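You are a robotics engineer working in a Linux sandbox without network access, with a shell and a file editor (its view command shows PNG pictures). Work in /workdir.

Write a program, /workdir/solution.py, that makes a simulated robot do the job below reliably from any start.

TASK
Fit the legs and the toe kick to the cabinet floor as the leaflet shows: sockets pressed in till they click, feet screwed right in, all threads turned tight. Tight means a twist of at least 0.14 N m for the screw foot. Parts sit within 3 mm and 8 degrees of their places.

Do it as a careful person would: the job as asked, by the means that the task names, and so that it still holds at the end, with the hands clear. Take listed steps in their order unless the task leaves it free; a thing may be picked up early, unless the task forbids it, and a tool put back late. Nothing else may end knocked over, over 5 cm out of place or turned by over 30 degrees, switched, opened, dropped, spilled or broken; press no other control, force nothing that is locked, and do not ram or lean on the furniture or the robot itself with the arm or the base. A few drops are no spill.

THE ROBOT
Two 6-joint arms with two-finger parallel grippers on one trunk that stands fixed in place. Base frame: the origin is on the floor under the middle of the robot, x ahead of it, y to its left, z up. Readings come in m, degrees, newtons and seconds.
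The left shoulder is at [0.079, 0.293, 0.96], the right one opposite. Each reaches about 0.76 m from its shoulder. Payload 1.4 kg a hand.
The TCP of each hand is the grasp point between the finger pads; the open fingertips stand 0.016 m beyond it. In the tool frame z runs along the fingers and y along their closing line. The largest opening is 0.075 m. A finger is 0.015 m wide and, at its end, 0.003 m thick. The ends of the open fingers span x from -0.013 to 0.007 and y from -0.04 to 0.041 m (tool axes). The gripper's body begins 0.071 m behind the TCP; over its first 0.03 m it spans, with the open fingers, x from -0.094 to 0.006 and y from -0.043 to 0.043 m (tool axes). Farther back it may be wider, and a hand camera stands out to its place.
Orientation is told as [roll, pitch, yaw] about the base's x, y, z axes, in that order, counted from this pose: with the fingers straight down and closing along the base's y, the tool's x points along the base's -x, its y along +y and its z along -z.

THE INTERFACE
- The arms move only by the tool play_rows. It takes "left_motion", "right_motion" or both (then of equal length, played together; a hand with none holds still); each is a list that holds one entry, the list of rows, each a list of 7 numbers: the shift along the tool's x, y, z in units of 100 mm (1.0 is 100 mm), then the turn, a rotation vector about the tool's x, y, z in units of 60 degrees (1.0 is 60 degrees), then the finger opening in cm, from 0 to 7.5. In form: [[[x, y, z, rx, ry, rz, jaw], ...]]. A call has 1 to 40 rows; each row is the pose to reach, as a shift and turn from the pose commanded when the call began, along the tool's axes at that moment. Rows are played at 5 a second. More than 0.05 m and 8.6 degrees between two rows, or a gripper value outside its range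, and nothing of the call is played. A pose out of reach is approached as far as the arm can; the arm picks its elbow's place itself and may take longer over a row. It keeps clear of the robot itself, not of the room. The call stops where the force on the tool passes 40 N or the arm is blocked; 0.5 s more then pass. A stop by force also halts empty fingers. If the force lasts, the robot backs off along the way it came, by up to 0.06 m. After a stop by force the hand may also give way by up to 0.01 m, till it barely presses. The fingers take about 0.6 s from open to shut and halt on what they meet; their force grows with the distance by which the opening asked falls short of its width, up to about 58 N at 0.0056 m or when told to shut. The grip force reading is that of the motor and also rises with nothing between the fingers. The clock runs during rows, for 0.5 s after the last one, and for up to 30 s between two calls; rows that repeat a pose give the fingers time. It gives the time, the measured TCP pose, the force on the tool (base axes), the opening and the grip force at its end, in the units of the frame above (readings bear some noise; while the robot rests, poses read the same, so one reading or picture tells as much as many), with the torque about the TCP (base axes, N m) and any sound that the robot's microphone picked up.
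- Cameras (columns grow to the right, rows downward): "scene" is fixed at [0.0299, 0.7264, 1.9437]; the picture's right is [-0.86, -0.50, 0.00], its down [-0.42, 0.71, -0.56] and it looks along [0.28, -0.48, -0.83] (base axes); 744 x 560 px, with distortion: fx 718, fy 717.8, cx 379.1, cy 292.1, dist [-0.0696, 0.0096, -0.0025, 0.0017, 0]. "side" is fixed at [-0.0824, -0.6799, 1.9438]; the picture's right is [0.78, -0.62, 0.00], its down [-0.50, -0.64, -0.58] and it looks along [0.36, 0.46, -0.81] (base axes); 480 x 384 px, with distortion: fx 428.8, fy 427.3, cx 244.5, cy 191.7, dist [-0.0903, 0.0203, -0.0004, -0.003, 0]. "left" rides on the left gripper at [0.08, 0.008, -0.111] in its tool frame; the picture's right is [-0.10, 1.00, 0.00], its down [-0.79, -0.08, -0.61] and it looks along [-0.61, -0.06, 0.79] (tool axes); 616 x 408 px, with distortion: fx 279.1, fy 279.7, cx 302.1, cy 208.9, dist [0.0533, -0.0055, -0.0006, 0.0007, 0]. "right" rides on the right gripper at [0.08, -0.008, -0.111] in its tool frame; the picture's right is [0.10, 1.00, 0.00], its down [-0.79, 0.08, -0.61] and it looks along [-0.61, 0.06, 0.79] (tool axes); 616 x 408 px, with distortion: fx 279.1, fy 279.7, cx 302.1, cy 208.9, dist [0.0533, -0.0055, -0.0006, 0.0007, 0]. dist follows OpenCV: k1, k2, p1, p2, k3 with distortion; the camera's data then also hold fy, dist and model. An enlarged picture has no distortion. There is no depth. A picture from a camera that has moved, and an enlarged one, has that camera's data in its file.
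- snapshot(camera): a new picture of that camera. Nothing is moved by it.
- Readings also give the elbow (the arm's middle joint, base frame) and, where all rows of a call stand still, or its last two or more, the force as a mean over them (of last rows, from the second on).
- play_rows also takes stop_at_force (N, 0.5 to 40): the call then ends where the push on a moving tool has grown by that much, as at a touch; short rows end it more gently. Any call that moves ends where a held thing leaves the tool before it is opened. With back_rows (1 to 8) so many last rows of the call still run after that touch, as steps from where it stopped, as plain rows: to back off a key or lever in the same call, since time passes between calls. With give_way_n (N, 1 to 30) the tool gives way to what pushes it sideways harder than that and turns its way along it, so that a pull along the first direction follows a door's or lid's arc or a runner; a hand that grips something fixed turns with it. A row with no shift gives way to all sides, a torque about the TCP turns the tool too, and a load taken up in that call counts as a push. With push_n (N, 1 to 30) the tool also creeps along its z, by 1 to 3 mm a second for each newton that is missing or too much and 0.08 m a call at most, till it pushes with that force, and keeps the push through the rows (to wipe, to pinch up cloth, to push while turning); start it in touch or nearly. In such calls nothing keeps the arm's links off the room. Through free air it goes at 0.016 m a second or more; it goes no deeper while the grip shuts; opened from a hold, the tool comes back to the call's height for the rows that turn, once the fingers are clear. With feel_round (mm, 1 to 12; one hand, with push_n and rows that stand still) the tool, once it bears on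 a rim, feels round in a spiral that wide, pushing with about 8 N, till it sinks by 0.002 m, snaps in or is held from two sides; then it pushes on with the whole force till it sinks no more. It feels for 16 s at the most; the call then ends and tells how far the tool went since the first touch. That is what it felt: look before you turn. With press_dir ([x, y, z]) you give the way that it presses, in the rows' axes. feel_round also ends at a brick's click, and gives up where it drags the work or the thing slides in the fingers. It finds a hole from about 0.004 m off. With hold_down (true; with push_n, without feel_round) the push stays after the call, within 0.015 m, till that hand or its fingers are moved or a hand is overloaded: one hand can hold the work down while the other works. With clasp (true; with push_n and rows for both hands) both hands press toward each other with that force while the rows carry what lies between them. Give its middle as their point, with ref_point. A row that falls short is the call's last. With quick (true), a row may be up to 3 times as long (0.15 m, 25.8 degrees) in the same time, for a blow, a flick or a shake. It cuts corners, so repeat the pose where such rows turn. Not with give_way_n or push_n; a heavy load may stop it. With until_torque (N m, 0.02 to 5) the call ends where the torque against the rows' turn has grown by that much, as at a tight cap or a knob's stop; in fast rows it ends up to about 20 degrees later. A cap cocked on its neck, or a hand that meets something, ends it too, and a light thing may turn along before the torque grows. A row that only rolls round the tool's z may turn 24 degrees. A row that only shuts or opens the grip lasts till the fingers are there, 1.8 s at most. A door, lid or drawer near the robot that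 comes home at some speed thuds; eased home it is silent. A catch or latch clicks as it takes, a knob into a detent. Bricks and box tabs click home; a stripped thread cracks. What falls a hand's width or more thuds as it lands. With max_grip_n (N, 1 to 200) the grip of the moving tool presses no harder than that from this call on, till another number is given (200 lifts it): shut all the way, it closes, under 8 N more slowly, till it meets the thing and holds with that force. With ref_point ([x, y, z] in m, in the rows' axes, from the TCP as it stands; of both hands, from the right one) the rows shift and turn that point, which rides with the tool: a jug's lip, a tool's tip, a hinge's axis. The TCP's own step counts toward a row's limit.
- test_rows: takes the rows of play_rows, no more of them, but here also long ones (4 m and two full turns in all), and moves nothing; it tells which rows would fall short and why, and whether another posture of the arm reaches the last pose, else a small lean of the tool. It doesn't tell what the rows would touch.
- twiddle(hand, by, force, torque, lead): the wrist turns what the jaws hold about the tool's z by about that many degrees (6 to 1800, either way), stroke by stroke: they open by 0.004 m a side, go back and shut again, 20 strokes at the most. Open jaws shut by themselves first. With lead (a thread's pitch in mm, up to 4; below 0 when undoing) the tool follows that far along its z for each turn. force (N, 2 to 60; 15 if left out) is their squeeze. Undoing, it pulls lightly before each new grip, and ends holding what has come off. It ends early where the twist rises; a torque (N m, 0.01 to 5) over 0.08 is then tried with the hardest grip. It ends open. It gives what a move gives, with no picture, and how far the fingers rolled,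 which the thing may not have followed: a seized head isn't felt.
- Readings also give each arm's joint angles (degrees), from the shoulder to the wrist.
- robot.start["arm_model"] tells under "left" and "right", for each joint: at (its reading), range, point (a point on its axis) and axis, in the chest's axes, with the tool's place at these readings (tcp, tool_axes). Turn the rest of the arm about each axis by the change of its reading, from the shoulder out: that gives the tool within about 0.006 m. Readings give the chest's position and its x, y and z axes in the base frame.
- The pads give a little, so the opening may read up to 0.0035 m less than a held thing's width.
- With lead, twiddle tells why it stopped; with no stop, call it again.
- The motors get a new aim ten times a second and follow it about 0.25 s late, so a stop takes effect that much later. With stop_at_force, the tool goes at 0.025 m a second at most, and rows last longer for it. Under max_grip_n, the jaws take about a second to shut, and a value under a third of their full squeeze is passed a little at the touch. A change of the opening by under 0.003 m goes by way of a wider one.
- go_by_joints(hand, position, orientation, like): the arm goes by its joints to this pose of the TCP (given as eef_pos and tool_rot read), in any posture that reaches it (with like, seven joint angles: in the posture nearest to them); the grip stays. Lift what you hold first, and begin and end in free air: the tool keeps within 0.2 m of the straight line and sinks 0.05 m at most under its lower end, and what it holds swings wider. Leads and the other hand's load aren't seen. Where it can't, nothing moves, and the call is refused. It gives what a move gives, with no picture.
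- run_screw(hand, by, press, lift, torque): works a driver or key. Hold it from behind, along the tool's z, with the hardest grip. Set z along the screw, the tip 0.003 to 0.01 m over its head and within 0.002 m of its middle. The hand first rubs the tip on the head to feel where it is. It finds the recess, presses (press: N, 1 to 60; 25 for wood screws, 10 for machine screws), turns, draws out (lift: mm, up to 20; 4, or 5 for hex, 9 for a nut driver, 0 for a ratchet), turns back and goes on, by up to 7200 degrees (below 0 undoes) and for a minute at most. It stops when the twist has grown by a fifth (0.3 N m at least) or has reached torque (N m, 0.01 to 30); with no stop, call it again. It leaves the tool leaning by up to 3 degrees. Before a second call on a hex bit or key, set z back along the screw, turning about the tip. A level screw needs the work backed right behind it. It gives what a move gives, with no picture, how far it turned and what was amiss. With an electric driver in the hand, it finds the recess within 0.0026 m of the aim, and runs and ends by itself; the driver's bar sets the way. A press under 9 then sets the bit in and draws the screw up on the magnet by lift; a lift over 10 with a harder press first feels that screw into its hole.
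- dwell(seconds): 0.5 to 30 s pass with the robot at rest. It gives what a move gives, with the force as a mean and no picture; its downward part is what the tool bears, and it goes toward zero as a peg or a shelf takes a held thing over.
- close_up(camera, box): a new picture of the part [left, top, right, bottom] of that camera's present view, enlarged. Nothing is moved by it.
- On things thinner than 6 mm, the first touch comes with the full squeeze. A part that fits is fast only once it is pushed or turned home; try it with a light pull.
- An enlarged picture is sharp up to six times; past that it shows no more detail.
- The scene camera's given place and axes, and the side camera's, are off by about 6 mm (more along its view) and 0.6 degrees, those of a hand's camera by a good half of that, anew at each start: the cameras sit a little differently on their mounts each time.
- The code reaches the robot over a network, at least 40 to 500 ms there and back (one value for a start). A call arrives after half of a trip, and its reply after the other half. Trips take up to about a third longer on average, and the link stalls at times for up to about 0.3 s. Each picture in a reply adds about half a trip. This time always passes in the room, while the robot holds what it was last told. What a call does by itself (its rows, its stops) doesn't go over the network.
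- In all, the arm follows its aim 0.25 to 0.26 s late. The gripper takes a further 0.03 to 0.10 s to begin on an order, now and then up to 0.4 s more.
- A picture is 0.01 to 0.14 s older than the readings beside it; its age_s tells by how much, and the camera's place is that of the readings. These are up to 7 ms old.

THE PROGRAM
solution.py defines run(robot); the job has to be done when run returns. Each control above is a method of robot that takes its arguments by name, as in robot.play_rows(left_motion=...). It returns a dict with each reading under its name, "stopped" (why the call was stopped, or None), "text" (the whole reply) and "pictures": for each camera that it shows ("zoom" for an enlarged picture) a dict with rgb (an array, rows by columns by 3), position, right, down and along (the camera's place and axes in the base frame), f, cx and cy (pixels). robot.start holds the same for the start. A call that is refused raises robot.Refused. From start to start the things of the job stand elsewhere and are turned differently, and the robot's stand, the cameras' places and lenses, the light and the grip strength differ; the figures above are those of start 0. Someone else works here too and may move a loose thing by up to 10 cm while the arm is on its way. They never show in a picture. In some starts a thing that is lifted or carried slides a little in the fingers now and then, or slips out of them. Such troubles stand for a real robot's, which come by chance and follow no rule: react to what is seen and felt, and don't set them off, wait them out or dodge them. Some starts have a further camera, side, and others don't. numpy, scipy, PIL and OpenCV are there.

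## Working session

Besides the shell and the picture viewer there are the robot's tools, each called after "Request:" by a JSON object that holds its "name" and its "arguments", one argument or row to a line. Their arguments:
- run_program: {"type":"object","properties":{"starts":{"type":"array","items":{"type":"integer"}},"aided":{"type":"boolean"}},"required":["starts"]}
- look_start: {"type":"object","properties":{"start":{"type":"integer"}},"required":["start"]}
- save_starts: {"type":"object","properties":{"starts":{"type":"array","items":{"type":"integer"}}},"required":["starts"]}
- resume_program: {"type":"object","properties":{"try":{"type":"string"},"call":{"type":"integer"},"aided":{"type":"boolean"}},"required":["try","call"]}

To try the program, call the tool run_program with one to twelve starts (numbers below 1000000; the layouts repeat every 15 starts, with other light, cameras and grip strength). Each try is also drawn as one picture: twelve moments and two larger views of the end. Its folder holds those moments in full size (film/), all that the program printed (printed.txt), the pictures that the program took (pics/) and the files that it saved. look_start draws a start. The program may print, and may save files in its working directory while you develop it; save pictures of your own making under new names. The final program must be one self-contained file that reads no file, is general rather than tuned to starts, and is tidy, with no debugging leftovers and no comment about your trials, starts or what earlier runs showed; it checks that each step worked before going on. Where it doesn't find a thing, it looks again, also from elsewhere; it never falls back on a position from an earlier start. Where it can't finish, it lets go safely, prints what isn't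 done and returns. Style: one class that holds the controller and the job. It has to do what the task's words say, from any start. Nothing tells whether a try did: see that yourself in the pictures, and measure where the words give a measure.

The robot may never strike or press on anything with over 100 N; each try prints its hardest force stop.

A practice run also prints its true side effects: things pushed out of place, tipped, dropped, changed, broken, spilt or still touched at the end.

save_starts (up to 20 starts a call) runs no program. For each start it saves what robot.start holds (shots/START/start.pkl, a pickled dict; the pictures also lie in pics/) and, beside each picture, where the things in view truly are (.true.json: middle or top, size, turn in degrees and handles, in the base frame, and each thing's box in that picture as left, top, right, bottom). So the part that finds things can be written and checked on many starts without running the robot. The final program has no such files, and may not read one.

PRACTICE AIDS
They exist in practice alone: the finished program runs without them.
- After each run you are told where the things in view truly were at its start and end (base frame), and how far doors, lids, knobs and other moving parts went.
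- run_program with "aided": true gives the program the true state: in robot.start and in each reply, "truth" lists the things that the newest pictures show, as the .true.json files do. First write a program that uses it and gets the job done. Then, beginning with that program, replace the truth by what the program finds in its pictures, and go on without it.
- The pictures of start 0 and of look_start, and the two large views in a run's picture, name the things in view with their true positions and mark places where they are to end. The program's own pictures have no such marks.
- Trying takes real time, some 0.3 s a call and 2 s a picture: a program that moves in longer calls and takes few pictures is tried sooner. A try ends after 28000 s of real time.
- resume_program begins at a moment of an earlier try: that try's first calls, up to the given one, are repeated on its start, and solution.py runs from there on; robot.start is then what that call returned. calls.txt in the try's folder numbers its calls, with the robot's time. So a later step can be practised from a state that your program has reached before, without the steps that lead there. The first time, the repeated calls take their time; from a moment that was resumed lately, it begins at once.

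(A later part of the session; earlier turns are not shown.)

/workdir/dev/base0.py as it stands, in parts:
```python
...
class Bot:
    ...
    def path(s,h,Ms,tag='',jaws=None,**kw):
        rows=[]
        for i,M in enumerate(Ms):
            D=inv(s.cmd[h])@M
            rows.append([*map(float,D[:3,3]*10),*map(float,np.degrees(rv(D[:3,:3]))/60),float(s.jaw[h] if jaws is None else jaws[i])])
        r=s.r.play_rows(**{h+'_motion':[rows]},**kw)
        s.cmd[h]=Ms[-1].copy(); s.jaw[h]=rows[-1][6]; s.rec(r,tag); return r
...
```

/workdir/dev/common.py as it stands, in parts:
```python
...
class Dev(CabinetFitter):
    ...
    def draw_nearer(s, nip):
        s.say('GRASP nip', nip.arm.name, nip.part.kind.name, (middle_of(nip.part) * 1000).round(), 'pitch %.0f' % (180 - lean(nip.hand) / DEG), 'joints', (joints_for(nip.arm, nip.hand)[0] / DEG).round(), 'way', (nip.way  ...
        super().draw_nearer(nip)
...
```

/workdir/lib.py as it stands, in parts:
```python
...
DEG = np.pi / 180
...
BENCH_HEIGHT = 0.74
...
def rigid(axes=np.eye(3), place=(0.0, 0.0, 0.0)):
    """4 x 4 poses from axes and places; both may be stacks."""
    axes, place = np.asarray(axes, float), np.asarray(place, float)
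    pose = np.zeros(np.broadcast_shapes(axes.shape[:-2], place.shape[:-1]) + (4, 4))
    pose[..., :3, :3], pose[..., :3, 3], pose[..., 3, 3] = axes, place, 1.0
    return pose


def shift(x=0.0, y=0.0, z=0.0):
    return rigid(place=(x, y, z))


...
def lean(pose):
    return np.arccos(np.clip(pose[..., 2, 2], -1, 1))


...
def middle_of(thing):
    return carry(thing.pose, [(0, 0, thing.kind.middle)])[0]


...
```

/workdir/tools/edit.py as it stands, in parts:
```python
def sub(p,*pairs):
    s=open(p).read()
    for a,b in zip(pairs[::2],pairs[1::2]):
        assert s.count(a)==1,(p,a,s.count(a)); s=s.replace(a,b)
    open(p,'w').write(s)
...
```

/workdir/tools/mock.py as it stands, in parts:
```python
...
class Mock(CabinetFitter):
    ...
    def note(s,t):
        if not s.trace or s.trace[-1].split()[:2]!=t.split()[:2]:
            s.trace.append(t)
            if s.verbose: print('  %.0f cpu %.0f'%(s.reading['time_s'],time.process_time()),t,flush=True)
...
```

```bash
cd /workdir; cat src/n_kick.py src/z_run.py; cat dev/common.py dev/full.py; cat tools/mock.py
```

```text
    # -------------------------------------------------------------------------------------------- the toe kick

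    def kick_grasp(self, kick, goal):
        """The arm and the grasp, at the middle of the toe kick's upper edge, that best take it to a goal. To reach it
        the hand may lean across it; it rights itself in the fingers. Gives the leaning grasp and the righted one."""
        side, pitch, tilt = np.array(list(itertools.product((-90, 90), range(-20, 41, 5), range(0, 37, 3)))).T * DEG
        edge, upright = shift(-kick.kind.width / 2, 0, kick.kind.grip), grasp_poses(np.zeros(3), side, pitch, BACKS[0])
        leaning, righted = edge @ spin(1, -tilt) @ upright, edge @ upright
        costs = np.array([pose_costs(arm, kick.pose @ leaning, KICK_GAP, self.bodies(kick), askew=45 * DEG)
                          + pose_costs(arm, goal @ righted, KICK_GAP, self.bodies(kick)) + (tilt / (8 * DEG)) ** 2 + 3 * pitch ** 2
                          for arm in self.arms])
        costs += self.random.uniform(0, min(self.setbacks, 3), costs.shape)
        number, best = np.unravel_index(costs.argmin(), costs.shape)
        if np.isinf(costs.min()):
            raise RuntimeError("the toe kick can't be reached")
        return self.arms[number], leaning[best], righted[best]

    def take_kick(self, goal, rise):
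        if not self.things("toe kick"):
            raise RuntimeError("the toe kick isn't to be seen standing")
        kick = self.things("toe kick")[0]
        arm, leaning, righted = self.kick_grasp(kick, goal)
        arm.gap = KICK_GAP
        self.travel(arm, joints_for(arm, shift(z=RISE) @ kick.pose @ leaning)[0])
        self.look_closely(arm, kick)
        hand = kick.pose @ leaning
        self.close_on(arm, kick, hand)
        arm.load.grip = inverse(righted)
        arm.trail = arm.trail + self.leaning(arm, UP * KICK_WEIGHT, hand[:3, 3])
        self.move(arm, shift(z=rise) @ hand, 0.25)
        return arm

    def regard_kick(self, arm):
        """Measures how the toe kick hangs in the hand: with the hand's camera, then against the floor with the fixed ones."""
        self.regard_load(arm)
        views = [self.photo(name, carry(self.load_pose(arm), KICK.corners), 0.05) for name in self.stands]
        spread = np.r_[[1.5 * MM] * 3, [0.7 * DEG] * 3]
        fit = fit_shape(views, KICK, self.load_pose(arm), spread, finger_screens(self.pose(arm), self.width(arm)) + self.screens())
        if fit and fit.score > FOUND:
            arm.load.grip = inverse(self.pose(arm)) @ fit.pose

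    def put_kick(self, arm):
        """Stands the toe kick in the hand on the floor, in front of the legs."""
        self.travel(arm, self.load_joints(arm, shift(z=30 * MM) @ KICK_READY))
        self.trim(arm)
        self.regard_kick(arm)
        self.move(arm, shift(z=12 * MM) @ KICK_READY @ inverse(arm.load.grip), 0.2)
        self.settle(arm, 1.5 * MM)
        self.move(arm, shift(z=-1 * MM) @ KICK_READY @ inverse(arm.load.grip), 0.06)
        self.bear(arm, shift(z=-2 * MM) @ KICK_READY, KICK_WEIGHT)
        kick = SimpleNamespace(kind=arm.load.kind, pose=level(*self.load_pose(arm)[:2, 3], FLOOR_TOP, heading(self.load_pose(arm))))
        self.loose.append(kick)
        arm.trail = arm.trail - self.leaning(arm, UP * KICK_WEIGHT, self.pose(arm)[:3, 3])
        self.release(arm, RISE)
        self.look_closely(arm, kick)

    def stand_kick(self):
        self.put_kick(self.take_kick(KICK_READY, RISE))

    def see_tabs(self, views):
        """Where the middle between the clips' tabs is."""
        tabs = []
        for leg in FRONT_LEGS:
            clip = self.fitted["clip", leg]
            fit = fit_shape(views, CLIP, clip.pose, np.r_[0.7 * MM, 0.7 * MM, 0.1 * MM, 1e-3, 1e-3, 3 * DEG], self.screens(clip))
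            clip.pose = fit.pose if fit and fit.score > LIKELY else clip.pose
            tabs.append(carry(clip.pose, [(-37.1 * MM, 0, 0)])[0])
        return np.mean(tabs, 0)

    def hang_kick(self):
        """Leans the toe kick against the clips' tabs, with its channels over them, and slides it down."""
        if not any(apart(kick.pose, KICK_READY) < 15 * MM for kick in self.things("toe kick")):
            return self.stand_kick()
        for arm in self.arms:
            self.park(arm)
        self.follow_floor()
        tabs = self.see_tabs([self.photo(name, carry(shift(*LEGS[leg], 46 * MM), CLIP.corners), 0.5) for leg in FRONT_LEGS for name in self.stands])
        home = shift(tabs[0], tabs[1], FLOOR_TOP)
        arm = self.take_kick(KICK_HOME, 38 * MM)
        for number, offset in enumerate(np.array([0, 2, -2, 0, 4, -4, 1, -1]) * MM):
            over = shift(y=offset, z=38 * MM) @ home
            for look in (number % 3 == 0, False):
                self.move(arm, shift(x=-13 * MM) @ over @ inverse(arm.load.grip), 0.3)
                self.settle(arm, 0.8 * MM, 3)
                if look:
                    self.regard_kick(arm)
            if self.slide_kick(arm, over):
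                break
        else:
            raise RuntimeError("the toe kick doesn't go down on the tabs")
        kick = SimpleNamespace(kind=arm.load.kind, pose=level(*self.load_pose(arm)[:2, 3], FLOOR_TOP))
        self.loose.append(kick)
        arm.trail = arm.trail - self.leaning(arm, UP * KICK_WEIGHT, self.pose(arm)[:3, 3])
        self.release(arm, RISE + 20 * MM)
        self.park(arm)
        self.follow_floor()
        views = [self.photo(name, carry(kick.pose, KICK.corners), 0.05) for name in self.stands]
        fit = fit_shape(views, KICK, kick.pose, np.r_[3 * MM, 3 * MM, 0.3 * MM, 0.1 * DEG, 1 * DEG, 1 * DEG], self.screens(kick))
        if not fit or fit.score < FOUND or np.abs((carry(fit.pose, KICK.corners) - carry(KICK_HOME, KICK.corners))[:16:2]).max() > 4 * MM:
            raise RuntimeError("the toe kick isn't in its place")
        kick.pose, self.kick_hung = fit.pose, True

    def slide_kick(self, arm, over):
        """Presses the toe kick's back lightly against the tabs and lowers it. Tells whether it got down to the floor."""
        push = self.leaning(arm, np.array([1.5, 0, 0]), over[:3, 3])
        self.follow(arm, self.load_joints(arm, blend(shift(x=-13 * MM) @ over, over, np.linspace(0.2, 1, 5))))
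        self.follow(arm, self.load_joints(arm, over) + np.outer((0.3, 0.6, 1), push))
        start, down = over, self.leaning(arm, -UP * 2, self.pose(arm)[:3, 3])
        for drop, least in ((14 * MM, 8 * MM), (42 * MM, 33 * MM)):
            end = shift(z=-drop) @ over
            self.follow(arm, self.load_joints(arm, blend(start, end, np.linspace(0.15, 1, 7))) + push + down)
            start = end
            if self.load_pose(arm)[2, 3] > over[2, 3] - least:
                self.follow(arm, self.load_joints(arm, blend(self.load_pose(arm), over, np.linspace(0, 1, 4))))
                return False
        return True

    # ------------------------------------------------------------------------------------------------- the job

    def clear_view(self, middle):
        self.choose_parks(middle)
        for arm in self.arms:
            self.park(arm)
            self.renew_order(arm)

    def prepare(self):
        """Finds the floor and the leaflet, and learns the arms' errors."""
        if not self.framed:
            self.clear_view((0.42, 0, 0))
            self.find_floor()
        self.clear_view((0, 0, 0))
        if "leaflet" not in self.fixtures:
            self.find_leaflet()
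        for arm in self.arms:
            if len(arm.sightings) < 5:
                self.calibrate(arm)
        self.ready = True

    def let_go(self, arm):
        """After a setback: sets down what the hand still holds, or just opens it, and rises clear."""
        if self.holds(arm) and not hasattr(arm.load, "troubled"):
            arm.load.troubled, kind = True, arm.load.kind
            height = 60 * MM if kind.large else kind.entry + HOVER
            self.move(arm, shift(z=max(height - self.load_pose(arm)[2, 3], 5 * MM)) @ self.pose(arm), 0.3)
            if kind.large:
                self.put_kick(arm)
            else:
                self.set_down(arm, self.prospects(kind, True, False, (), ()))
        arm.load = None
        if self.pose(arm)[2, 3] < 0.17:
            self.play(arm, arm.joints[None])
            self.set_gap(arm, max(arm.gap, self.width(arm) + SPARE))
            self.follow(arm, self.rows_along(arm, way_up(arm, arm.aim, 0.18 - self.pose(arm)[2, 3], 0), 0.5))

    def still_to_do(self):
        steps = [f"{len(self.open_legs(name))} x {name}" for name in LEG_PARTS if self.open_legs(name)]
        steps += [f"{len(LEGS) - len(self.tight)} x screwing a foot tight"] * (len(self.tight) < len(LEGS))
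        return steps + ["the toe kick"] * (not self.kick_hung)

    def next_step(self):
        """Does the next thing in the leaflet's order."""
        slack = [leg for name, leg in self.fitted if name == "foot" and leg not in self.tight]
        names = [name for name in LEG_PARTS if self.open_legs(name)]
        if slack:
            self.screw(slack[0])
        elif names:
            self.advance(names[0])
        else:
            self.hang_kick()

    def work(self):
        """Works through the job; after each setback it lets go, looks at everything anew and goes on from there."""
        steps = 0
        while self.still_to_do() and self.setbacks <= MOST_SETBACKS and steps < MOST_STEPS:
            try:
                if self.surveyed:
                    steps += 1
                    self.next_step()
                else:
                    for arm in self.arms:
                        self.let_go(arm)
                    if not self.ready:
                        self.prepare()
                    self.survey()
                    self.surveyed = True
            except (RuntimeError, ValueError, self.robot.Refused) as trouble:
                self.setbacks, self.surveyed = self.setbacks + 1, False
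                print(f"Setback: {trouble}.")
        for arm in self.arms:
            for step in (self.let_go, self.let_go, self.park):
                try:
                    step(arm)
                except (RuntimeError, ValueError, self.robot.Refused) as trouble:
                    print(f"While clearing the {arm.name} hand: {trouble}.")
        print(f"Not done: {', '.join(self.still_to_do())}." if self.still_to_do() else "The legs and the toe kick are fitted.")


def run(robot):
    CabinetFitter(robot).work()


import pickle, time, os, glob, sys, traceback
np.set_printoptions(precision=2, suppress=True, linewidth=250)
def mmdeg(t): return (np.asarray(t) * np.r_[[1000] * 3, [1 / DEG] * 3]).round(1)
SHARED = {**{n: v for n, v in globals().items() if isinstance(v, SimpleNamespace)}, **{'kind ' + n: k for n, k in KINDS.items()}}
def shape_name(shape): return next((n for n, v in SHARED.items() if v is shape), '?')
class Saver(pickle.Pickler):
    def persistent_id(s, o): return next((n for n, v in SHARED.items() if v is o), None) if isinstance(o, SimpleNamespace) else None
class Loader(pickle.Unpickler):
    def persistent_load(s, n): return SHARED[n]
class Counted:
    def __init__(s, robot): s.__dict__.update(r=robot, n=0)
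    def __getattr__(s, k):
        a = getattr(s.r, k)
        if k in ('start', 'Refused'): return a
        def f(**kw): s.__dict__['n'] += 1; return a(**kw)
        return f
DEV = None
_fit_shape = fit_shape
def fit_shape(views, shape, guess, spread, screens=(), starts=4):
    fit = _fit_shape(views, shape, guess, spread, screens, starts)
    who = sys._getframe(1); names = []
    while who and len(names) < 3:
        if not who.f_code.co_name.startswith('<') and who.f_code.co_name != 'wrapped': names.append(who.f_code.co_name)
        who = who.f_back
    if DEV and names[0] not in ('search_view', 'check_open_legs', 'find_leaflet') and 'survey' not in names[:2] and 'rating' not in names and 'search_views' not in names:
        DEV.fits += 1
        d = None if not fit else mmdeg(np.r_[fit.pose[:3, 3] - guess[:3, 3], to_twist(fit.pose @ inverse(guess))[3:]])
        DEV.say(f'  fit{DEV.fits} {names[0]}<{names[1]} {shape_name(shape)} v{[v.number for v in views]}', *(() if not fit else ('moved', d, 'at', mmdeg(to_twist(fit.pose)), 'score %.2f n %d' % (fit.score, fit.count))))
        Saver(DEV.fitfile).dump(dict(n=DEV.fits, who=names, shape=shape, guess=guess, spread=spread, screens=list(screens), starts=starts, views=[v.number for v in views], fit=fit)); DEV.fitfile.flush()
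    return fit
class Dev(CabinetFitter):
    KEEP = ('stands', 'arms', 'fixtures', 'loose', 'fitted', 'tight', 'kick_hung', 'doubts', 'floor_seen', 'surveyed', 'setbacks', 'random', 'ready', 'framed')
    def __init__(s, robot):
        global DEV
        DEV = s; s.logfile = open('log.txt', 'w'); s.fitfile = open('fits.pkl', 'wb'); s.viewfile = open('views.pkl', 'wb'); s.statefile = open('states.pkl', 'wb')
        s.fits = s.nviews = 0; s.t0 = time.time(); s.active = None
        super().__init__(Counted(robot))
    def say(s, *a): print('#%d %.1f' % (s.robot.n, s.reading['time_s']), *a, file=s.logfile, flush=True)
    def photo(s, name, *a, **k):
        v = super().photo(name, *a, **k); s.nviews += 1; v.number = s.nviews
        d = {k: x for k, x in vars(v).items() if k not in ('rgb', 'blurs')}; d['jpg'] = cv2.imencode('.jpg', v.rgb, [cv2.IMWRITE_JPEG_QUALITY, 96, cv2.IMWRITE_JPEG_SAMPLING_FACTOR, cv2.IMWRITE_JPEG_SAMPLING_FACTOR_444])[1]; d['time'] = s.reading['time_s']
        Saver(s.viewfile).dump(d); s.viewfile.flush(); s.say(f'  view{v.number} {name}'); return v
    def call(s, control, **a):
        r = super().call(control, **a); s.last = (control, a, r)
        if control != 'play_rows': s.tell(s.arms[HANDS.index(a['hand'])])
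        return r
    def play(s, arm, path, **o):
        r = super().play(arm, path, **o); s.tell(arm); return r
    def tell(s, arm):
        control, a, r = s.last; h = arm.name; R = s.reading
        extra = {k: R[k] for k in R if not k.startswith(('left', 'right', 'chest', 'stop')) and k not in ('text', 'pictures', 'time_s', 'truth')}
        who = sys._getframe(2); names = []
        while who and len(names) < 2:
            if who.f_code.co_name not in ('follow', 'play', 'wrapped', 'call'): names.append(who.f_code.co_name)
            who = who.f_back
        P = s.load_pose(arm) if arm.load else s.pose(arm); A = true_pose(arm, arm.aim)
        s.say('   ', h[0], '<'.join(names), len(a.get(h + '_motion', [[]])[0]), 'load' if arm.load else 'tcp', (P[:3, 3] * 1000).round(1), 'off', mmdeg(np.r_[s.pose(arm)[:3, 3] - A[:3, 3], to_twist(s.pose(arm) @ inverse(A))[3:]]),
              'F', np.array(R[h + '_force']), 'T', np.array(R[h + '_torque']), 'gap %.1f' % (s.width(arm) * 1000), R[h + '_finger_force'], 'q', (arm.joints / DEG).round().astype(int), 'e', ((arm.sent - arm.joints) / DEG).round(2), *([f'!! {r} {extra}'] if r or extra else []))
    def save(s):
        Saver(s.statefile).dump((s.robot.n, {k: getattr(s, k) for k in s.KEEP if hasattr(s, k)})); s.statefile.flush()
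    def next_step(s):
        s.save(); s.say('STEP', s.still_to_do()[0], 'real %.0f cpu %.0f' % (time.time() - s.t0, time.process_time()))
        super().next_step()
    def survey(s):
        s.save(); super().survey()
        s.say('SURVEY', [(t.kind.name, *(middle_of(t) * 1000).round().astype(int).tolist(), round(lean(t.pose) / DEG)) for t in s.loose], 'fitted', list(s.fitted), 'leaflet', mmdeg(to_twist(s.fixtures['leaflet'][1])))
    def calibrate(s, arm):
        super().calibrate(arm); e = arm.errors
        s.say('CALIB', arm.name, len(arm.sightings), 'zeros', e[ZEROS] / DEG, 'offset', hand_offset(e) * 1000, 'stand', mmdeg(e[STAND]), 'mount', mmdeg(e[MOUNT]))
    def draw_nearer(s, nip):
        s.say('GRASP nip', nip.arm.name, nip.part.kind.name, (middle_of(nip.part) * 1000).round(), 'pitch %.0f' % (180 - lean(nip.hand) / DEG), 'joints', (joints_for(nip.arm, nip.hand)[0] / DEG).round(), 'way', (nip.way * 1000).round())
        super().draw_nearer(nip)
    def close_on(s, arm, thing, hand):
        s.say('GRASP', arm.name, thing.kind.name, (middle_of(thing) * 1000).round(), 'pitch %.0f' % (180 - lean(hand) / DEG), 'joints', (joints_for(arm, hand)[0] / DEG).round())
        super().close_on(arm, thing, hand)
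def noted(name):
    plain = getattr(Dev, name)
    def wrapped(s, *a, **k):
        try: r = plain(s, *a, **k)
        except Exception as e:
            if not hasattr(e, 'told'): e.told = True; s.say('TROUBLE in', name, repr(e), [f.name + ':%d' % f.lineno for f in traceback.extract_tb(e.__traceback__) if f.name != 'wrapped'])
            raise
        if name in ('feel_in', 'push_home', 'tighten', 'slide_kick', 'tap'): s.say('RESULT' if name != 'tap' else '  tap', name, r if name != 'tap' else (r * 1000).round(1))
        return r
    setattr(Dev, name, wrapped)
for _n in 'feel_in push_home tighten slide_kick tap next_step survey prepare let_go'.split(): noted(_n)
def unpickled(fn):
    f = open(fn, 'rb')
    while True:
        try: yield Loader(f).load()
        except EOFError: return
def resumed(robot, run, call):
    """the fitter as it was at this call of an earlier try"""
    n = int(run.split('start')[1]); now = robot.start; robot.start = pickle.load(open(f'/workdir/shots/{n % 15}/start.pkl', 'rb')) if not os.path.exists(f'/workdir/runs/{run}/start.pkl') else pickle.load(open(f'/workdir/runs/{run}/start.pkl', 'rb'))
    s = Dev(robot); s.reading = now; s.robot.__dict__['n'] = call
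    vars(s).update([state for k, state in unpickled(f'/workdir/runs/{run}/states.pkl') if k == call][-1]); return s
MOST_SETBACKS = 5
def run(robot):
    pickle.dump(robot.start, open('start.pkl', 'wb'))
    s = Dev(robot); s.work(); s.save(); print('t', s.reading['time_s'], 'real %.0f cpu %.0f' % (time.time() - s.t0, time.process_time()))
"""Runs the planner through a layout with perfect sight and touch.  mock.py N [J4 zero deg] [leaflet x]"""
import sys,time,os,traceback; sys.path.insert(0,'/workdir/tools')
from world import *
import lib
class Refused(Exception): pass
def perfect(views,shape,guess,spread,screens=(),starts=4): return SimpleNamespace(pose=guess.copy(),score=0.9,count=999,merit=0.9)
lib.fit_shape=perfect
class Mock(CabinetFitter):
    def __init__(s,n,dx=None,leaf=0.29,verbose=False):
        start=pickle.load(open(f'/workdir/shots/{n}/start.pkl','rb')); super().__init__(SimpleNamespace(start=start,Refused=Refused))
        s.reading=dict(start); s.reading['stopped']=None; s.cmd={h:s.read_pose(h) for h in HANDS}; s.n=n; s.leaf=leaf; s.dx=dx; s.next_width=0; s.verbose=verbose
        s.calls=s.pics=0; s.trace=[]; s.turned=0; s.worst=(1,None); s.truth=None; s.where=''
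    def call(s,control,**a):
        s.calls+=1; s.reading['time_s']+=0.8
        for arm in s.arms:
            h=arm.name
            if control=='go_by_joints' and a['hand']==h:
                s.cmd[h]=rigid(Rotation.from_euler('xyz',a['orientation'],degrees=True).as_matrix()@FINGERS_DOWN,a['position'])
            elif f'{h}_motion' in a:
                rows=np.array(a[f'{h}_motion'][0]); s.reading['time_s']+=0.2*len(rows)
                P=s.cmd[h]@from_twist(np.c_[rows[:,:3]/10,rows[:,3:6]*60*DEG]); st=to_twist(inverse(np.vstack([[s.cmd[h]],P[:-1]]))@P); k=3 if a.get('quick') else 1
                assert np.linalg.norm(st[:,:3],axis=1).max()<0.05*k and np.linalg.norm(st[:,3:],axis=1).max()<8.6*DEG*k and 0<=rows[:,6].min() and rows[:,6].max()<=7.5,(st,rows)
                s.cmd[h]=P[-1]; s.reading[f'{h}_finger_gap']=max(rows[-1,6]/100,s.next_width*(rows[-1,6]==0))
                q,stretch=backward(arm.links,P); room=min((q-arm.links.limits[:,0]).min(),(arm.links.limits[:,1]-q).min())
                if room<-1*DEG or stretch.min()<-0.001: s.note('LIMIT %s %.0f %.0f'%(s.where,room/DEG,stretch.min()*1000))
                own=own_clearance(arm,q,hand_balls(arm,s.width(arm))).min()
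                if own<0: s.note('SELF %s %.0f'%(s.where,own*1000))
                if arm.load: 
                    own=own_clearance(arm,q,load_balls(arm.load)).min()
                    if own<0: s.note('LOADSELF %s %.0f'%(s.where,own*1000))
                if s.truth:
                    c=clearance(arm,q,hand_balls(arm,max(s.width(arm),0)),s.bodies(*s.ignore)).min()
                    if c<-0.001 and s.where not in('bear',): s.note('HIT %s %.0f'%(s.where,c*1000))
            s.reading[f'{h}_eef_pos']=s.cmd[h][:3,3]; s.reading[f'{h}_tool_rot']=Rotation.from_matrix(s.cmd[h][:3,:3]@FINGERS_DOWN).as_euler('xyz',degrees=True)
            s.note_joints(arm,backward(arm.links,s.read_pose(h))[0])
    ignore=()
    def note(s,t):
        if not s.trace or s.trace[-1].split()[:2]!=t.split()[:2]:
            s.trace.append(t)
            if s.verbose: print('  %.0f cpu %.0f'%(s.reading['time_s'],time.process_time()),t,flush=True)
    def leaning(s,*a,**k): return np.zeros(6)
    def photo(s,name,points=None,margin=0.15):
        s.pics+=1; s.reading['time_s']+=0.4; return SimpleNamespace(pose=s.camera_pose(name),name=name)
    def find_floor(s):
        fn=f'/workdir/tools/found{s.n}.pkl'
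        if os.path.exists(fn):
            F=pickle.load(open(fn,'rb')); s.things0=[SimpleNamespace(kind=KINDS[k],pose=P) for k,P in F['things']]
            for arm,old in zip(s.arms,F['arms']):
                arm.stand=old.stand
        else:
            f,s.things0=world(s.n)
            for arm,old in zip(s.arms,f.arms): arm.stand=old.stand
        if s.dx is not None:
            for arm in s.arms: arm.errors[3]=s.dx*DEG
        s.stands={k:s.arms[0].stand@v for k,v in s.stands.items()}
    def find_leaflet(s): s.fixtures['leaflet']=(LEAFLET_ROOM,shift(s.leaf))
    def sight_holes(s,arm): s.photo(arm.name); arm.sightings.append(0)
    def follow_floor(s): pass
    def check_open_legs(s,views): pass
    def spot_things(s,views):
        if not s.truth: s.truth=True; s.loose=s.things0
    def close_on(s,arm,thing,hand,width):
        s.next_width=width; s.ignore=(thing,); s.where='close'
        z=-hand[:3,2]; s.note('%s%s(%.0f,%.0f)p%.0f'%(arm.name[0].upper(),thing.kind.name,*(middle_of(thing)[:2]*1000),np.arccos(z[2])/DEG))
        super().close_on(arm,thing,hand,width); s.ignore=(); s.where=''
    def set_down(s,arm,prospects):
        super().set_down(arm,prospects); s.note('down(%.0f,%.0f)t%.0f'%(*(middle_of(s.loose[-1])[:2]*1000),lean(s.loose[-1].pose)/DEG))
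    def release(s,arm,rise):
        s.ignore=tuple(s.loose[-1:]); s.where='release'; super().release(arm,rise); s.ignore=(); s.where=''
    def bear(s,*a): s.where='bear'; super().bear(*a); s.where=''
    def feel_in(s,arm,entry):
        s.reading['time_s']+=14; s.move(arm,shift(z=arm.load.kind.seat-arm.load.kind.entry)@entry@inverse(arm.load.grip))
        s.note('leg%d p%.0f'%(np.linalg.norm(LEGS-entry[:2,3],axis=1).argmin(),np.arccos(-s.pose(arm)[2,2])/DEG)); return True
    def screw(s,leg):
        foot=s.fitted['foot',leg]; arc=s.screw_arc(foot); s.ignore=(foot,); s.where='screw'
        s.note('screw%s %.0f p%.0f'%(arc.arm.name[0].upper(),arc.stroke/DEG,180-lean(arc.grasp)/DEG)); super().screw(leg); s.ignore=(); s.where=''
    def see_foot(s,arm,foot): s.photo(arm.name); return foot.pose[2,3]
    def grip_foot(s,arm,force): s.next_width=0.054; super().grip_foot(arm,force); s.reading[arm.name+'_torque']=[0,0,0.5*(force>99)]
    def spin_foot(s,arc,h,a): s.ignore[0].pose[2,3]=super().spin_foot(arc,h,a); return s.ignore[0].pose[2,3]
if __name__=='__main__':
    dx=None if len(sys.argv)<3 or sys.argv[2]=='own' else float(sys.argv[2]); leaf=float(sys.argv[3]) if len(sys.argv)>3 else 0.29
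    lib.MOST_SETBACKS=3
    for n in map(int,sys.argv[1].split(',')):
        t=time.process_time(); m=Mock(n,dx,leaf,verbose=',' not in sys.argv[1])
        try: m.work()
        except Exception: traceback.print_exc()
        print('==',n,'sim %.0f cpu %.0f calls %d pics %d'%(m.reading['time_s'],time.process_time()-t,m.calls,m.pics),' '.join(m.trace) if not m.verbose else '',flush=True)
```

```bash
cd /workdir; cat tools/sv_test.py; cat tools/world.py; cat tools/edit.py; cat tools/lg.sh; cat build.sh; ls tools; ls runs | tail -30
```

```text
import sys,time,re; sys.path.insert(0,'/workdir/tools')
from sv_stats import *
def leaflet(f,run):
    L=open(f'/workdir/runs/{run}/log.txt').read().split('\n'); i=next(i for i,l in enumerate(L) if 'calibrate' in l)
    ns=[int(re.search(r'view(\d+)',l).group(1)) for l in L[:i] if re.search(r'  view\d+ ',l)][-2:]
    V=list(views(run,set(ns)).values()); del f.fixtures['leaflet']
    for v in V: v.screens=f.camera_screens(v.name)
    x=search_views(V,KINDS['leaflet'],(.2,.4,-.2,.2)); f.fixtures['leaflet']=(LEAFLET_ROOM,x.pose)
    return [(*mmdeg(to_twist(x.pose))[[0,1,5]].round().tolist(),round(float(x.score),2)) for x in [x]+[search_views([v],KINDS['leaflet'],(.2,.4,-.2,.2)) for v in V] if x]
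if __name__=='__main__':
  for n in map(int,sys.argv[1].split(',')):
    run=f'018_start{n}'; V,st=survey_views(run); V=[v for v in V[2:] if v.name not in HANDS]; f=fitter(run,st); _,T=world.world(n%15)
    print(n,'leaflet',leaflet(f,run)); f.choose_parks((0,0,0)); print('   parks',[round(a.park[0]/DEG) for a in f.arms])
    for v in V: v.screens=f.camera_screens(v.name)
    for only in (None,'scene'):
        f.loose=[]; f.doubts=[]; t0=time.process_time(); hints=f.spot_things([v for v in V if only in (None,v.name)])
        def tell(x):
            d,t=min(((np.linalg.norm((middle_of(t)-middle_of(x))[:2]),t) for t in T if t.kind is x.kind),key=lambda e:e[0])
            ok=(d<0.012+0.03*x.kind.large+0.005*(t.tilt>0)) and abs(lean(x.pose)/DEG-t.tilt)<15
            return ok,f'{"" if ok else "FALSE "}{x.kind.name}{tuple((middle_of(x)*1000).round().astype(int).tolist())}t{lean(x.pose)/DEG:.0f} {getattr(x,"score",0):.2f}'
        print('  ',only,'%.0fs'%(time.process_time()-t0),'missing',{k:f.missing(k) for k in LARGE_THINGS+LEG_PARTS if f.missing(k)},[s for ok,s in map(tell,f.loose) if not ok],'hints',[s for ok,s in map(tell,hints)][:6],flush=True)
import sys,json,glob; sys.path.insert(0,'/workdir/tools')
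from truth import *
CENTRES={0:(.45,-.02),1:(.40,-.07),2:(.40,-.12),3:(.40,-.02),4:(.50,-.07),5:(.40,-.07),6:(.40,.03),7:(.339,-.369),8:(.45,.08),9:(.45,-.07),10:(.35,-.02),11:(.40,-.02),12:(.50,-.12),13:(.40,-.02),14:(.45,-.02)}
def world(n):
    s=pickle.load(open(f'/workdir/shots/{n}/start.pkl','rb')); F=level(CENTRES[n][0]-0.003,CENTRES[n][1],0.74,-45*DEG*(n==7))
    f=CabinetFitter(SimpleNamespace(start=s))
    for a in f.arms: a.stand=inverse(F); a.sightings=[0]*9
    T={}
    for fn in glob.glob(f'/workdir/shots/{n}/pics/*.true.json'):
        j=json.load(open(fn)); j=j if isinstance(j,list) else [v for v in j.values() if isinstance(v,list)][0]
        for t in j:
            if t['name'] in NAMES: T[t['name'],tuple(t['centre'])]=t
    things=[]
    for t in T.values():
        k=NAMES[t['name']]; kind=KINDS['toe kick' if k=='kick' else k]; P=inverse(F)@level(*t['centre'],t['yaw']*DEG); tilt=0
        if k=='holder': continue
        if k=='clip': P=P@spin(2,np.pi/2)@shift(x=8*MM)
        if k=='kick': P=P@spin(2,np.pi/2)@shift(x=4*MM)
        if t['tilt']>5: tilt=90 if k=='tube' else 60; P=P@spin(2,TURN)
        P[2,3]=round(t['foot_top_z'][0]-0.74,3) if not tilt else 0.018*(abs(P[1,3])<0.18 and P[0,3]<0.12)
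        things.append(SimpleNamespace(kind=kind,pose=P@resting(kind,tilt),fitted=False,tilt=tilt))
    things+=[SimpleNamespace(kind=KINDS['holder'],pose=shift(0.025,y),fitted=False,tilt=0) for y in(-0.31,0.31)]
    return f,things
TURN=np.pi/2
def sub(p,*pairs):
    s=open(p).read()
    for a,b in zip(pairs[::2],pairs[1::2]):
        assert s.count(a)==1,(p,a,s.count(a)); s=s.replace(a,b)
    open(p,'w').write(s)
def between(p,a,b,new):
    s=open(p).read(); i=s.index(a); j=s.index(b,i) if b else len(s); open(p,'w').write(s[:i]+new+s[j:])
#!/bin/bash
# lg.sh run from to [grep]: compact log lines by call number
awk -v a=$2 -v b=$3 '{n=substr($1,2)+0} n>=a && n<=b' /workdir/runs/$1*/log.txt | grep -vE "^#[0-9]+ [0-9.]+ +view" | grep -E "${4:-.}" | sed 's/  */ /g; s/\[ /[/g; s/\. / /g; s/\.\]/]/g; s/-0 /0 /g; s/the commanded pose is now the measured one//; s/<next_step//' | sed -E "${Q:-s/ q \[.*e \[[^]]*\]//}" | cut -c1-${W:-215}
#!/bin/bash
# build.sh [dev file]: joins the sources to solution.py
cd /workdir
if [ -n "$1" ]; then cat src/[a-y]_*.py dev/common.py "$1" > solution.py; else cat src/[a-z]_*.py > solution.py; fi
cat src/[a-y]_*.py > lib.py
python3 -m py_compile solution.py
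cam.py
conv.py
dv.py
edit.py
fitkin.py
fitkin2.py
found0.pkl
found1.pkl
found12.pkl
found13.pkl
found2.pkl
found3.pkl
found4.pkl
found5.pkl
found6.pkl
found7.pkl
found8.pkl
found9.pkl
layouts.py
lg.sh
mock.py
models.py
models2.py
mont.py
ortho.py
pnp.py
pnp2.py
state.py
survey_test.py
sv.py
sv_stats.py
sv_test.py
taps.py
truth.py
world.py
013_start27
013_start28
014_start0
014_start1
014_start2
015_start10
015_start13
015_start2
015_start4
016_start1
016_start10
016_start12
016_start2
016_start4
016_start5
016_start8
016_start9
017_start2
018_start30
018_start31
018_start32
018_start33
018_start34
018_start35
018_start36
018_start38
018_start39
018_start41
018_start42
018_start43
```

```bash
cd /workdir; export OMP_NUM_THREADS=1 OPENBLAS_NUM_THREADS=1; python3 - <<'E'
import sys; sys.path.insert(0,'tools')
from edit import *
sub('tools/mock.py',
"s.stands={k:s.arms[0].stand@v for k,v in s.stands.items()}","s.stands={k:s.arms[0].stand@shift(z=BENCH_HEIGHT)@v for k,v in s.stands.items()}; s.framed=True",
"        if not s.truth: s.truth=True; s.loose=s.things0\n","        if not s.truth: s.truth=True; s.loose=s.things0\n        return []\n    def draw_nearer(s,nip):\n        s.next_width=0.014*(nip.part.kind.name=='foot'); s.ignore=(nip.part,); s.where='nip'\n        s.note('NIP%s%s(%.0f,%.0f)p%.0f way(%.0f,%.0f) c%.0f'%(nip.arm.name[0].upper(),nip.part.kind.name,*(middle_of(nip.part)[:2]*1000),180-lean(nip.hand)/DEG,*nip.way[:2]*1000,nip.cost))\n        super().draw_nearer(nip); nip.part.pose=rigid(place=nip.way)@nip.part.pose; s.loose.append(nip.part); s.ignore=(); s.where=''\n",
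"def close_on(s,arm,thing,hand,width):\n        s.next_width=width;","def close_on(s,arm,thing,hand):\n        s.next_width=thing.kind.width;",
"super().close_on(arm,thing,hand,width)","super().close_on(arm,thing,hand)")
E
./build.sh; (timeout 550 python3 tools/mock.py 0,8 -4 > /tmp/m1.txt 2>&1 &  timeout 550 python3 tools/mock.py 9,12 -3 > /tmp/m2.txt 2>&1; wait); cat /tmp/m1.txt /tmp/m2.txt
```

```text
The legs and the toe kick are fitted.
== 0 sim 1110 cpu 27 calls 434 pics 116 Ltube(54,167)p11 down(15,315)t90 Lsocket(-128,454)p15 leg0 p15 Rsocket(-120,-237)p10 leg1 p10 Rsocket(-120,-341)p0 leg3 p0 Lsocket(-112,242)p0 leg2 p0 Ltube(-114,332)p20 leg0 p20 Ltube(202,259)p45 leg1 p45 Ltube(-31,452)p20 leg2 p20 Ltube(15,315)p25 leg3 p65 Rclip(119,-439)p15 leg3 p15 NIPRclip(326,-349)p60 way(-70,7) c20 Rclip(257,-342)p45 leg2 p45 Rfoot(-127,-444)p20 leg1 p20 screwR 145 p25 Rfoot(180,-247)p40 leg0 p40 screwL 135 p30 Rfoot(-17,-427)p0 leg3 p0 screwR 180 p0 Rfoot(-25,-246)p20 leg2 p20 screwL 180 p0 Rtoe kick(198,-2)p45 Ltoe kick(-134,0)p0
The legs and the toe kick are fitted.
== 8 sim 1293 cpu 48 calls 527 pics 148 Lsocket(-136,347)p10 leg0 p10 Rsocket(-134,-271)p25 leg1 p25 Rsocket(-134,-378)p0 leg3 p0 Lsocket(-128,252)p0 leg2 p0 Ltube(-27,453)p20 leg0 p20 Ltube(-144,432)p35 leg1 p35 Ltube(37,437)p20 leg2 p20 Ltube(218,261)p40 leg3 p40 NIPRclip(254,-288)p45 way(-42,-56) c14 NIPRclip(213,-344)p35 way(-46,-53) c19 NIPRclip(166,-396)p30 way(-30,18) c24 Rclip(137,-378)p30 leg3 p30 Ltoe kick(190,-7)p36 NIPRclip(261,-103)p55 way(-42,-56) c33 NIPRclip(219,-159)p45 way(-45,-54) c8 Rclip(174,-213)p35 down(0,-0)t0 Lclip(0,-0)p0 leg2 p0 Rfoot(125,-433)p30 leg1 p30 screwR 115 p40 Rfoot(-13,-437)p5 leg3 p5 screwR 180 p0 Rfoot(-13,-331)p40 leg2 p40 screwL 180 p0 Rfoot(151,-310)p28 down(-0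,-0)t60 Lfoot(-0,-0)p35 leg0 p25 screwL 150 p20 Rtoe kick(-134,0)p10
The legs and the toe kick are fitted.
== 9 sim 1163 cpu 26 calls 456 pics 123 Rsocket(-163,-223)p5 leg1 p5 Lsocket(-102,241)p15 leg0 p15 Lsocket(-38,461)p0 leg2 p0 Rsocket(-133,-350)p0 leg3 p0 Ltube(-3,262)p20 leg0 p20 Rtube(-123,335)p40 leg1 p40 Ltube(120,428)p20 leg2 p20 Ltube(-171,399)p30 leg3 p30 Rclip(-59,-435)p5 leg3 p5 Rtoe kick(205,-36)p36 NIPRclip(276,-173)p45 way(-66,-24) c9 Rclip(210,-197)p50 HIT release -1 down(-150,390)t0 Lclip(-150,390)p0 leg2 p0 Rfoot(-79,-246)p15 leg1 p15 screwR 170 p15 Rfoot(44,-445)p35 leg0 p35 screwL 130 p35 Rfoot(185,-305)p30 leg2 p30 screwL 180 p0 NIPRfoot(318,-416)p75 way(-68,18) c12 Rfoot(250,-399)p50 leg3 p50 screwR 180 p0 Ltoe kick(-134,-0)p5
The legs and the toe kick are fitted.
== 12 sim 1161 cpu 19 calls 473 pics 120 Rsocket(-113,-229)p15 leg1 p15 Rsocket(-106,287)p40 leg0 p40 Rsocket(-135,-341)p0 leg3 p0 Lsocket(-116,378)p0 leg2 p0 Ltube(79,455)p40 leg0 p40 Ltube(-105,469)p20 leg2 p20 Ltube(187,249)p50 leg3 p50 Ltube(239,330)p60 down(-75,-0)t0 Rtube(-75,-0)p20 leg1 p20 Rclip(146,-423)p45 leg3 p45 Rclip(156,-323)p45 HIT close -4 HIT  -6 down(-150,390)t0 Lclip(-150,390)p0 leg2 p0 Rfoot(-80,-437)p25 leg1 p25 screwR 125 p35 Rfoot(-26,-240)p40 leg0 p40 screwL 90 p50 Rfoot(65,-235)p15 leg3 p15 screwR 180 p0 NIPRfoot(245,-393)p75 way(-70,2) c13 Rfoot(175,-391)p45 leg2 p45 screwL 180 p10 Rtoe kick(204,-71)p43 Rtoe kick(-134,0)p0
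```

```bash
cd /workdir; for n in 31 32 33 35 36 42; do echo == $n; grep -n "STEP the toe kick" runs/018_start$n/log.txt | head -8 | cut -c1-80; tail -25 runs/018_start$n/printed.txt | cut -c1-200; done; ls runs/018_start31
```

```text
== 31
795:#585 1109.4 STEP the toe kick real 1974 cpu 82
820:#604 1147.8 STEP the toe kick real 2022 cpu 84
Setback: the foot isn't where it was seen.
The legs and the toe kick are fitted.
t 1203.0 real 2134 cpu 87
== 32
802:#590 976.1 STEP the toe kick real 1755 cpu 66
828:#610 1010.9 STEP the toe kick real 1812 cpu 69
The legs and the toe kick are fitted.
t 1074.7 real 1933 cpu 73
== 33
1096:#809 1326.0 STEP the toe kick real 2380 cpu 165
1271:#947 1489.5 STEP the toe kick real 2764 cpu 171
1315:#975 1519.2 STEP the toe kick real 2812 cpu 175
1340:#994 1546.8 STEP the toe kick real 2846 cpu 175
Setback: the clip isn't seen in the hand.
Setback: the clip isn't seen in the hand.
Setback: the clip isn't seen in the hand.
Setback: the toe kick doesn't go down on the tabs.
Setback: the left arm was stopped: stopped in row 1 (left hand): the held thing left the tool; the commanded pose is now the measured one.
Setback: the toe kick isn't in its place.
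Not done: the toe kick.
t 1590.6 real 2919 cpu 178
== 35
727:#533 828.6 STEP the toe kick real 1558 cpu 80
754:#554 860.8 STEP the toe kick real 1624 cpu 81
789:#581 888.5 STEP the toe kick real 1687 cpu 92
Setback: the left arm was stopped: stopped in row 6 (left hand): the held thing left the tool; the commanded pose is now the measured one.
The legs and the toe kick are fitted.
t 948.1 real 1813 cpu 94
== 36
848:#621 1120.8 STEP the toe kick real 1985 cpu 81
The legs and the toe kick are fitted.
t 1195.8 real 2146 cpu 85
== 42
964:#708 1195.2 STEP the toe kick real 2073 cpu 45
990:#729 1222.9 STEP the toe kick real 2113 cpu 47
1017:#749 1261.2 STEP the toe kick real 2180 cpu 49
Setback: the hand didn't get down to the toe kick.
The legs and the toe kick are fitted.
t 1310.2 real 2294 cpu 51
calls.txt
film
film.png
fits.pkl
log.txt
pics
printed.txt
solution.py
start.pkl
states.pkl
views.pkl
```

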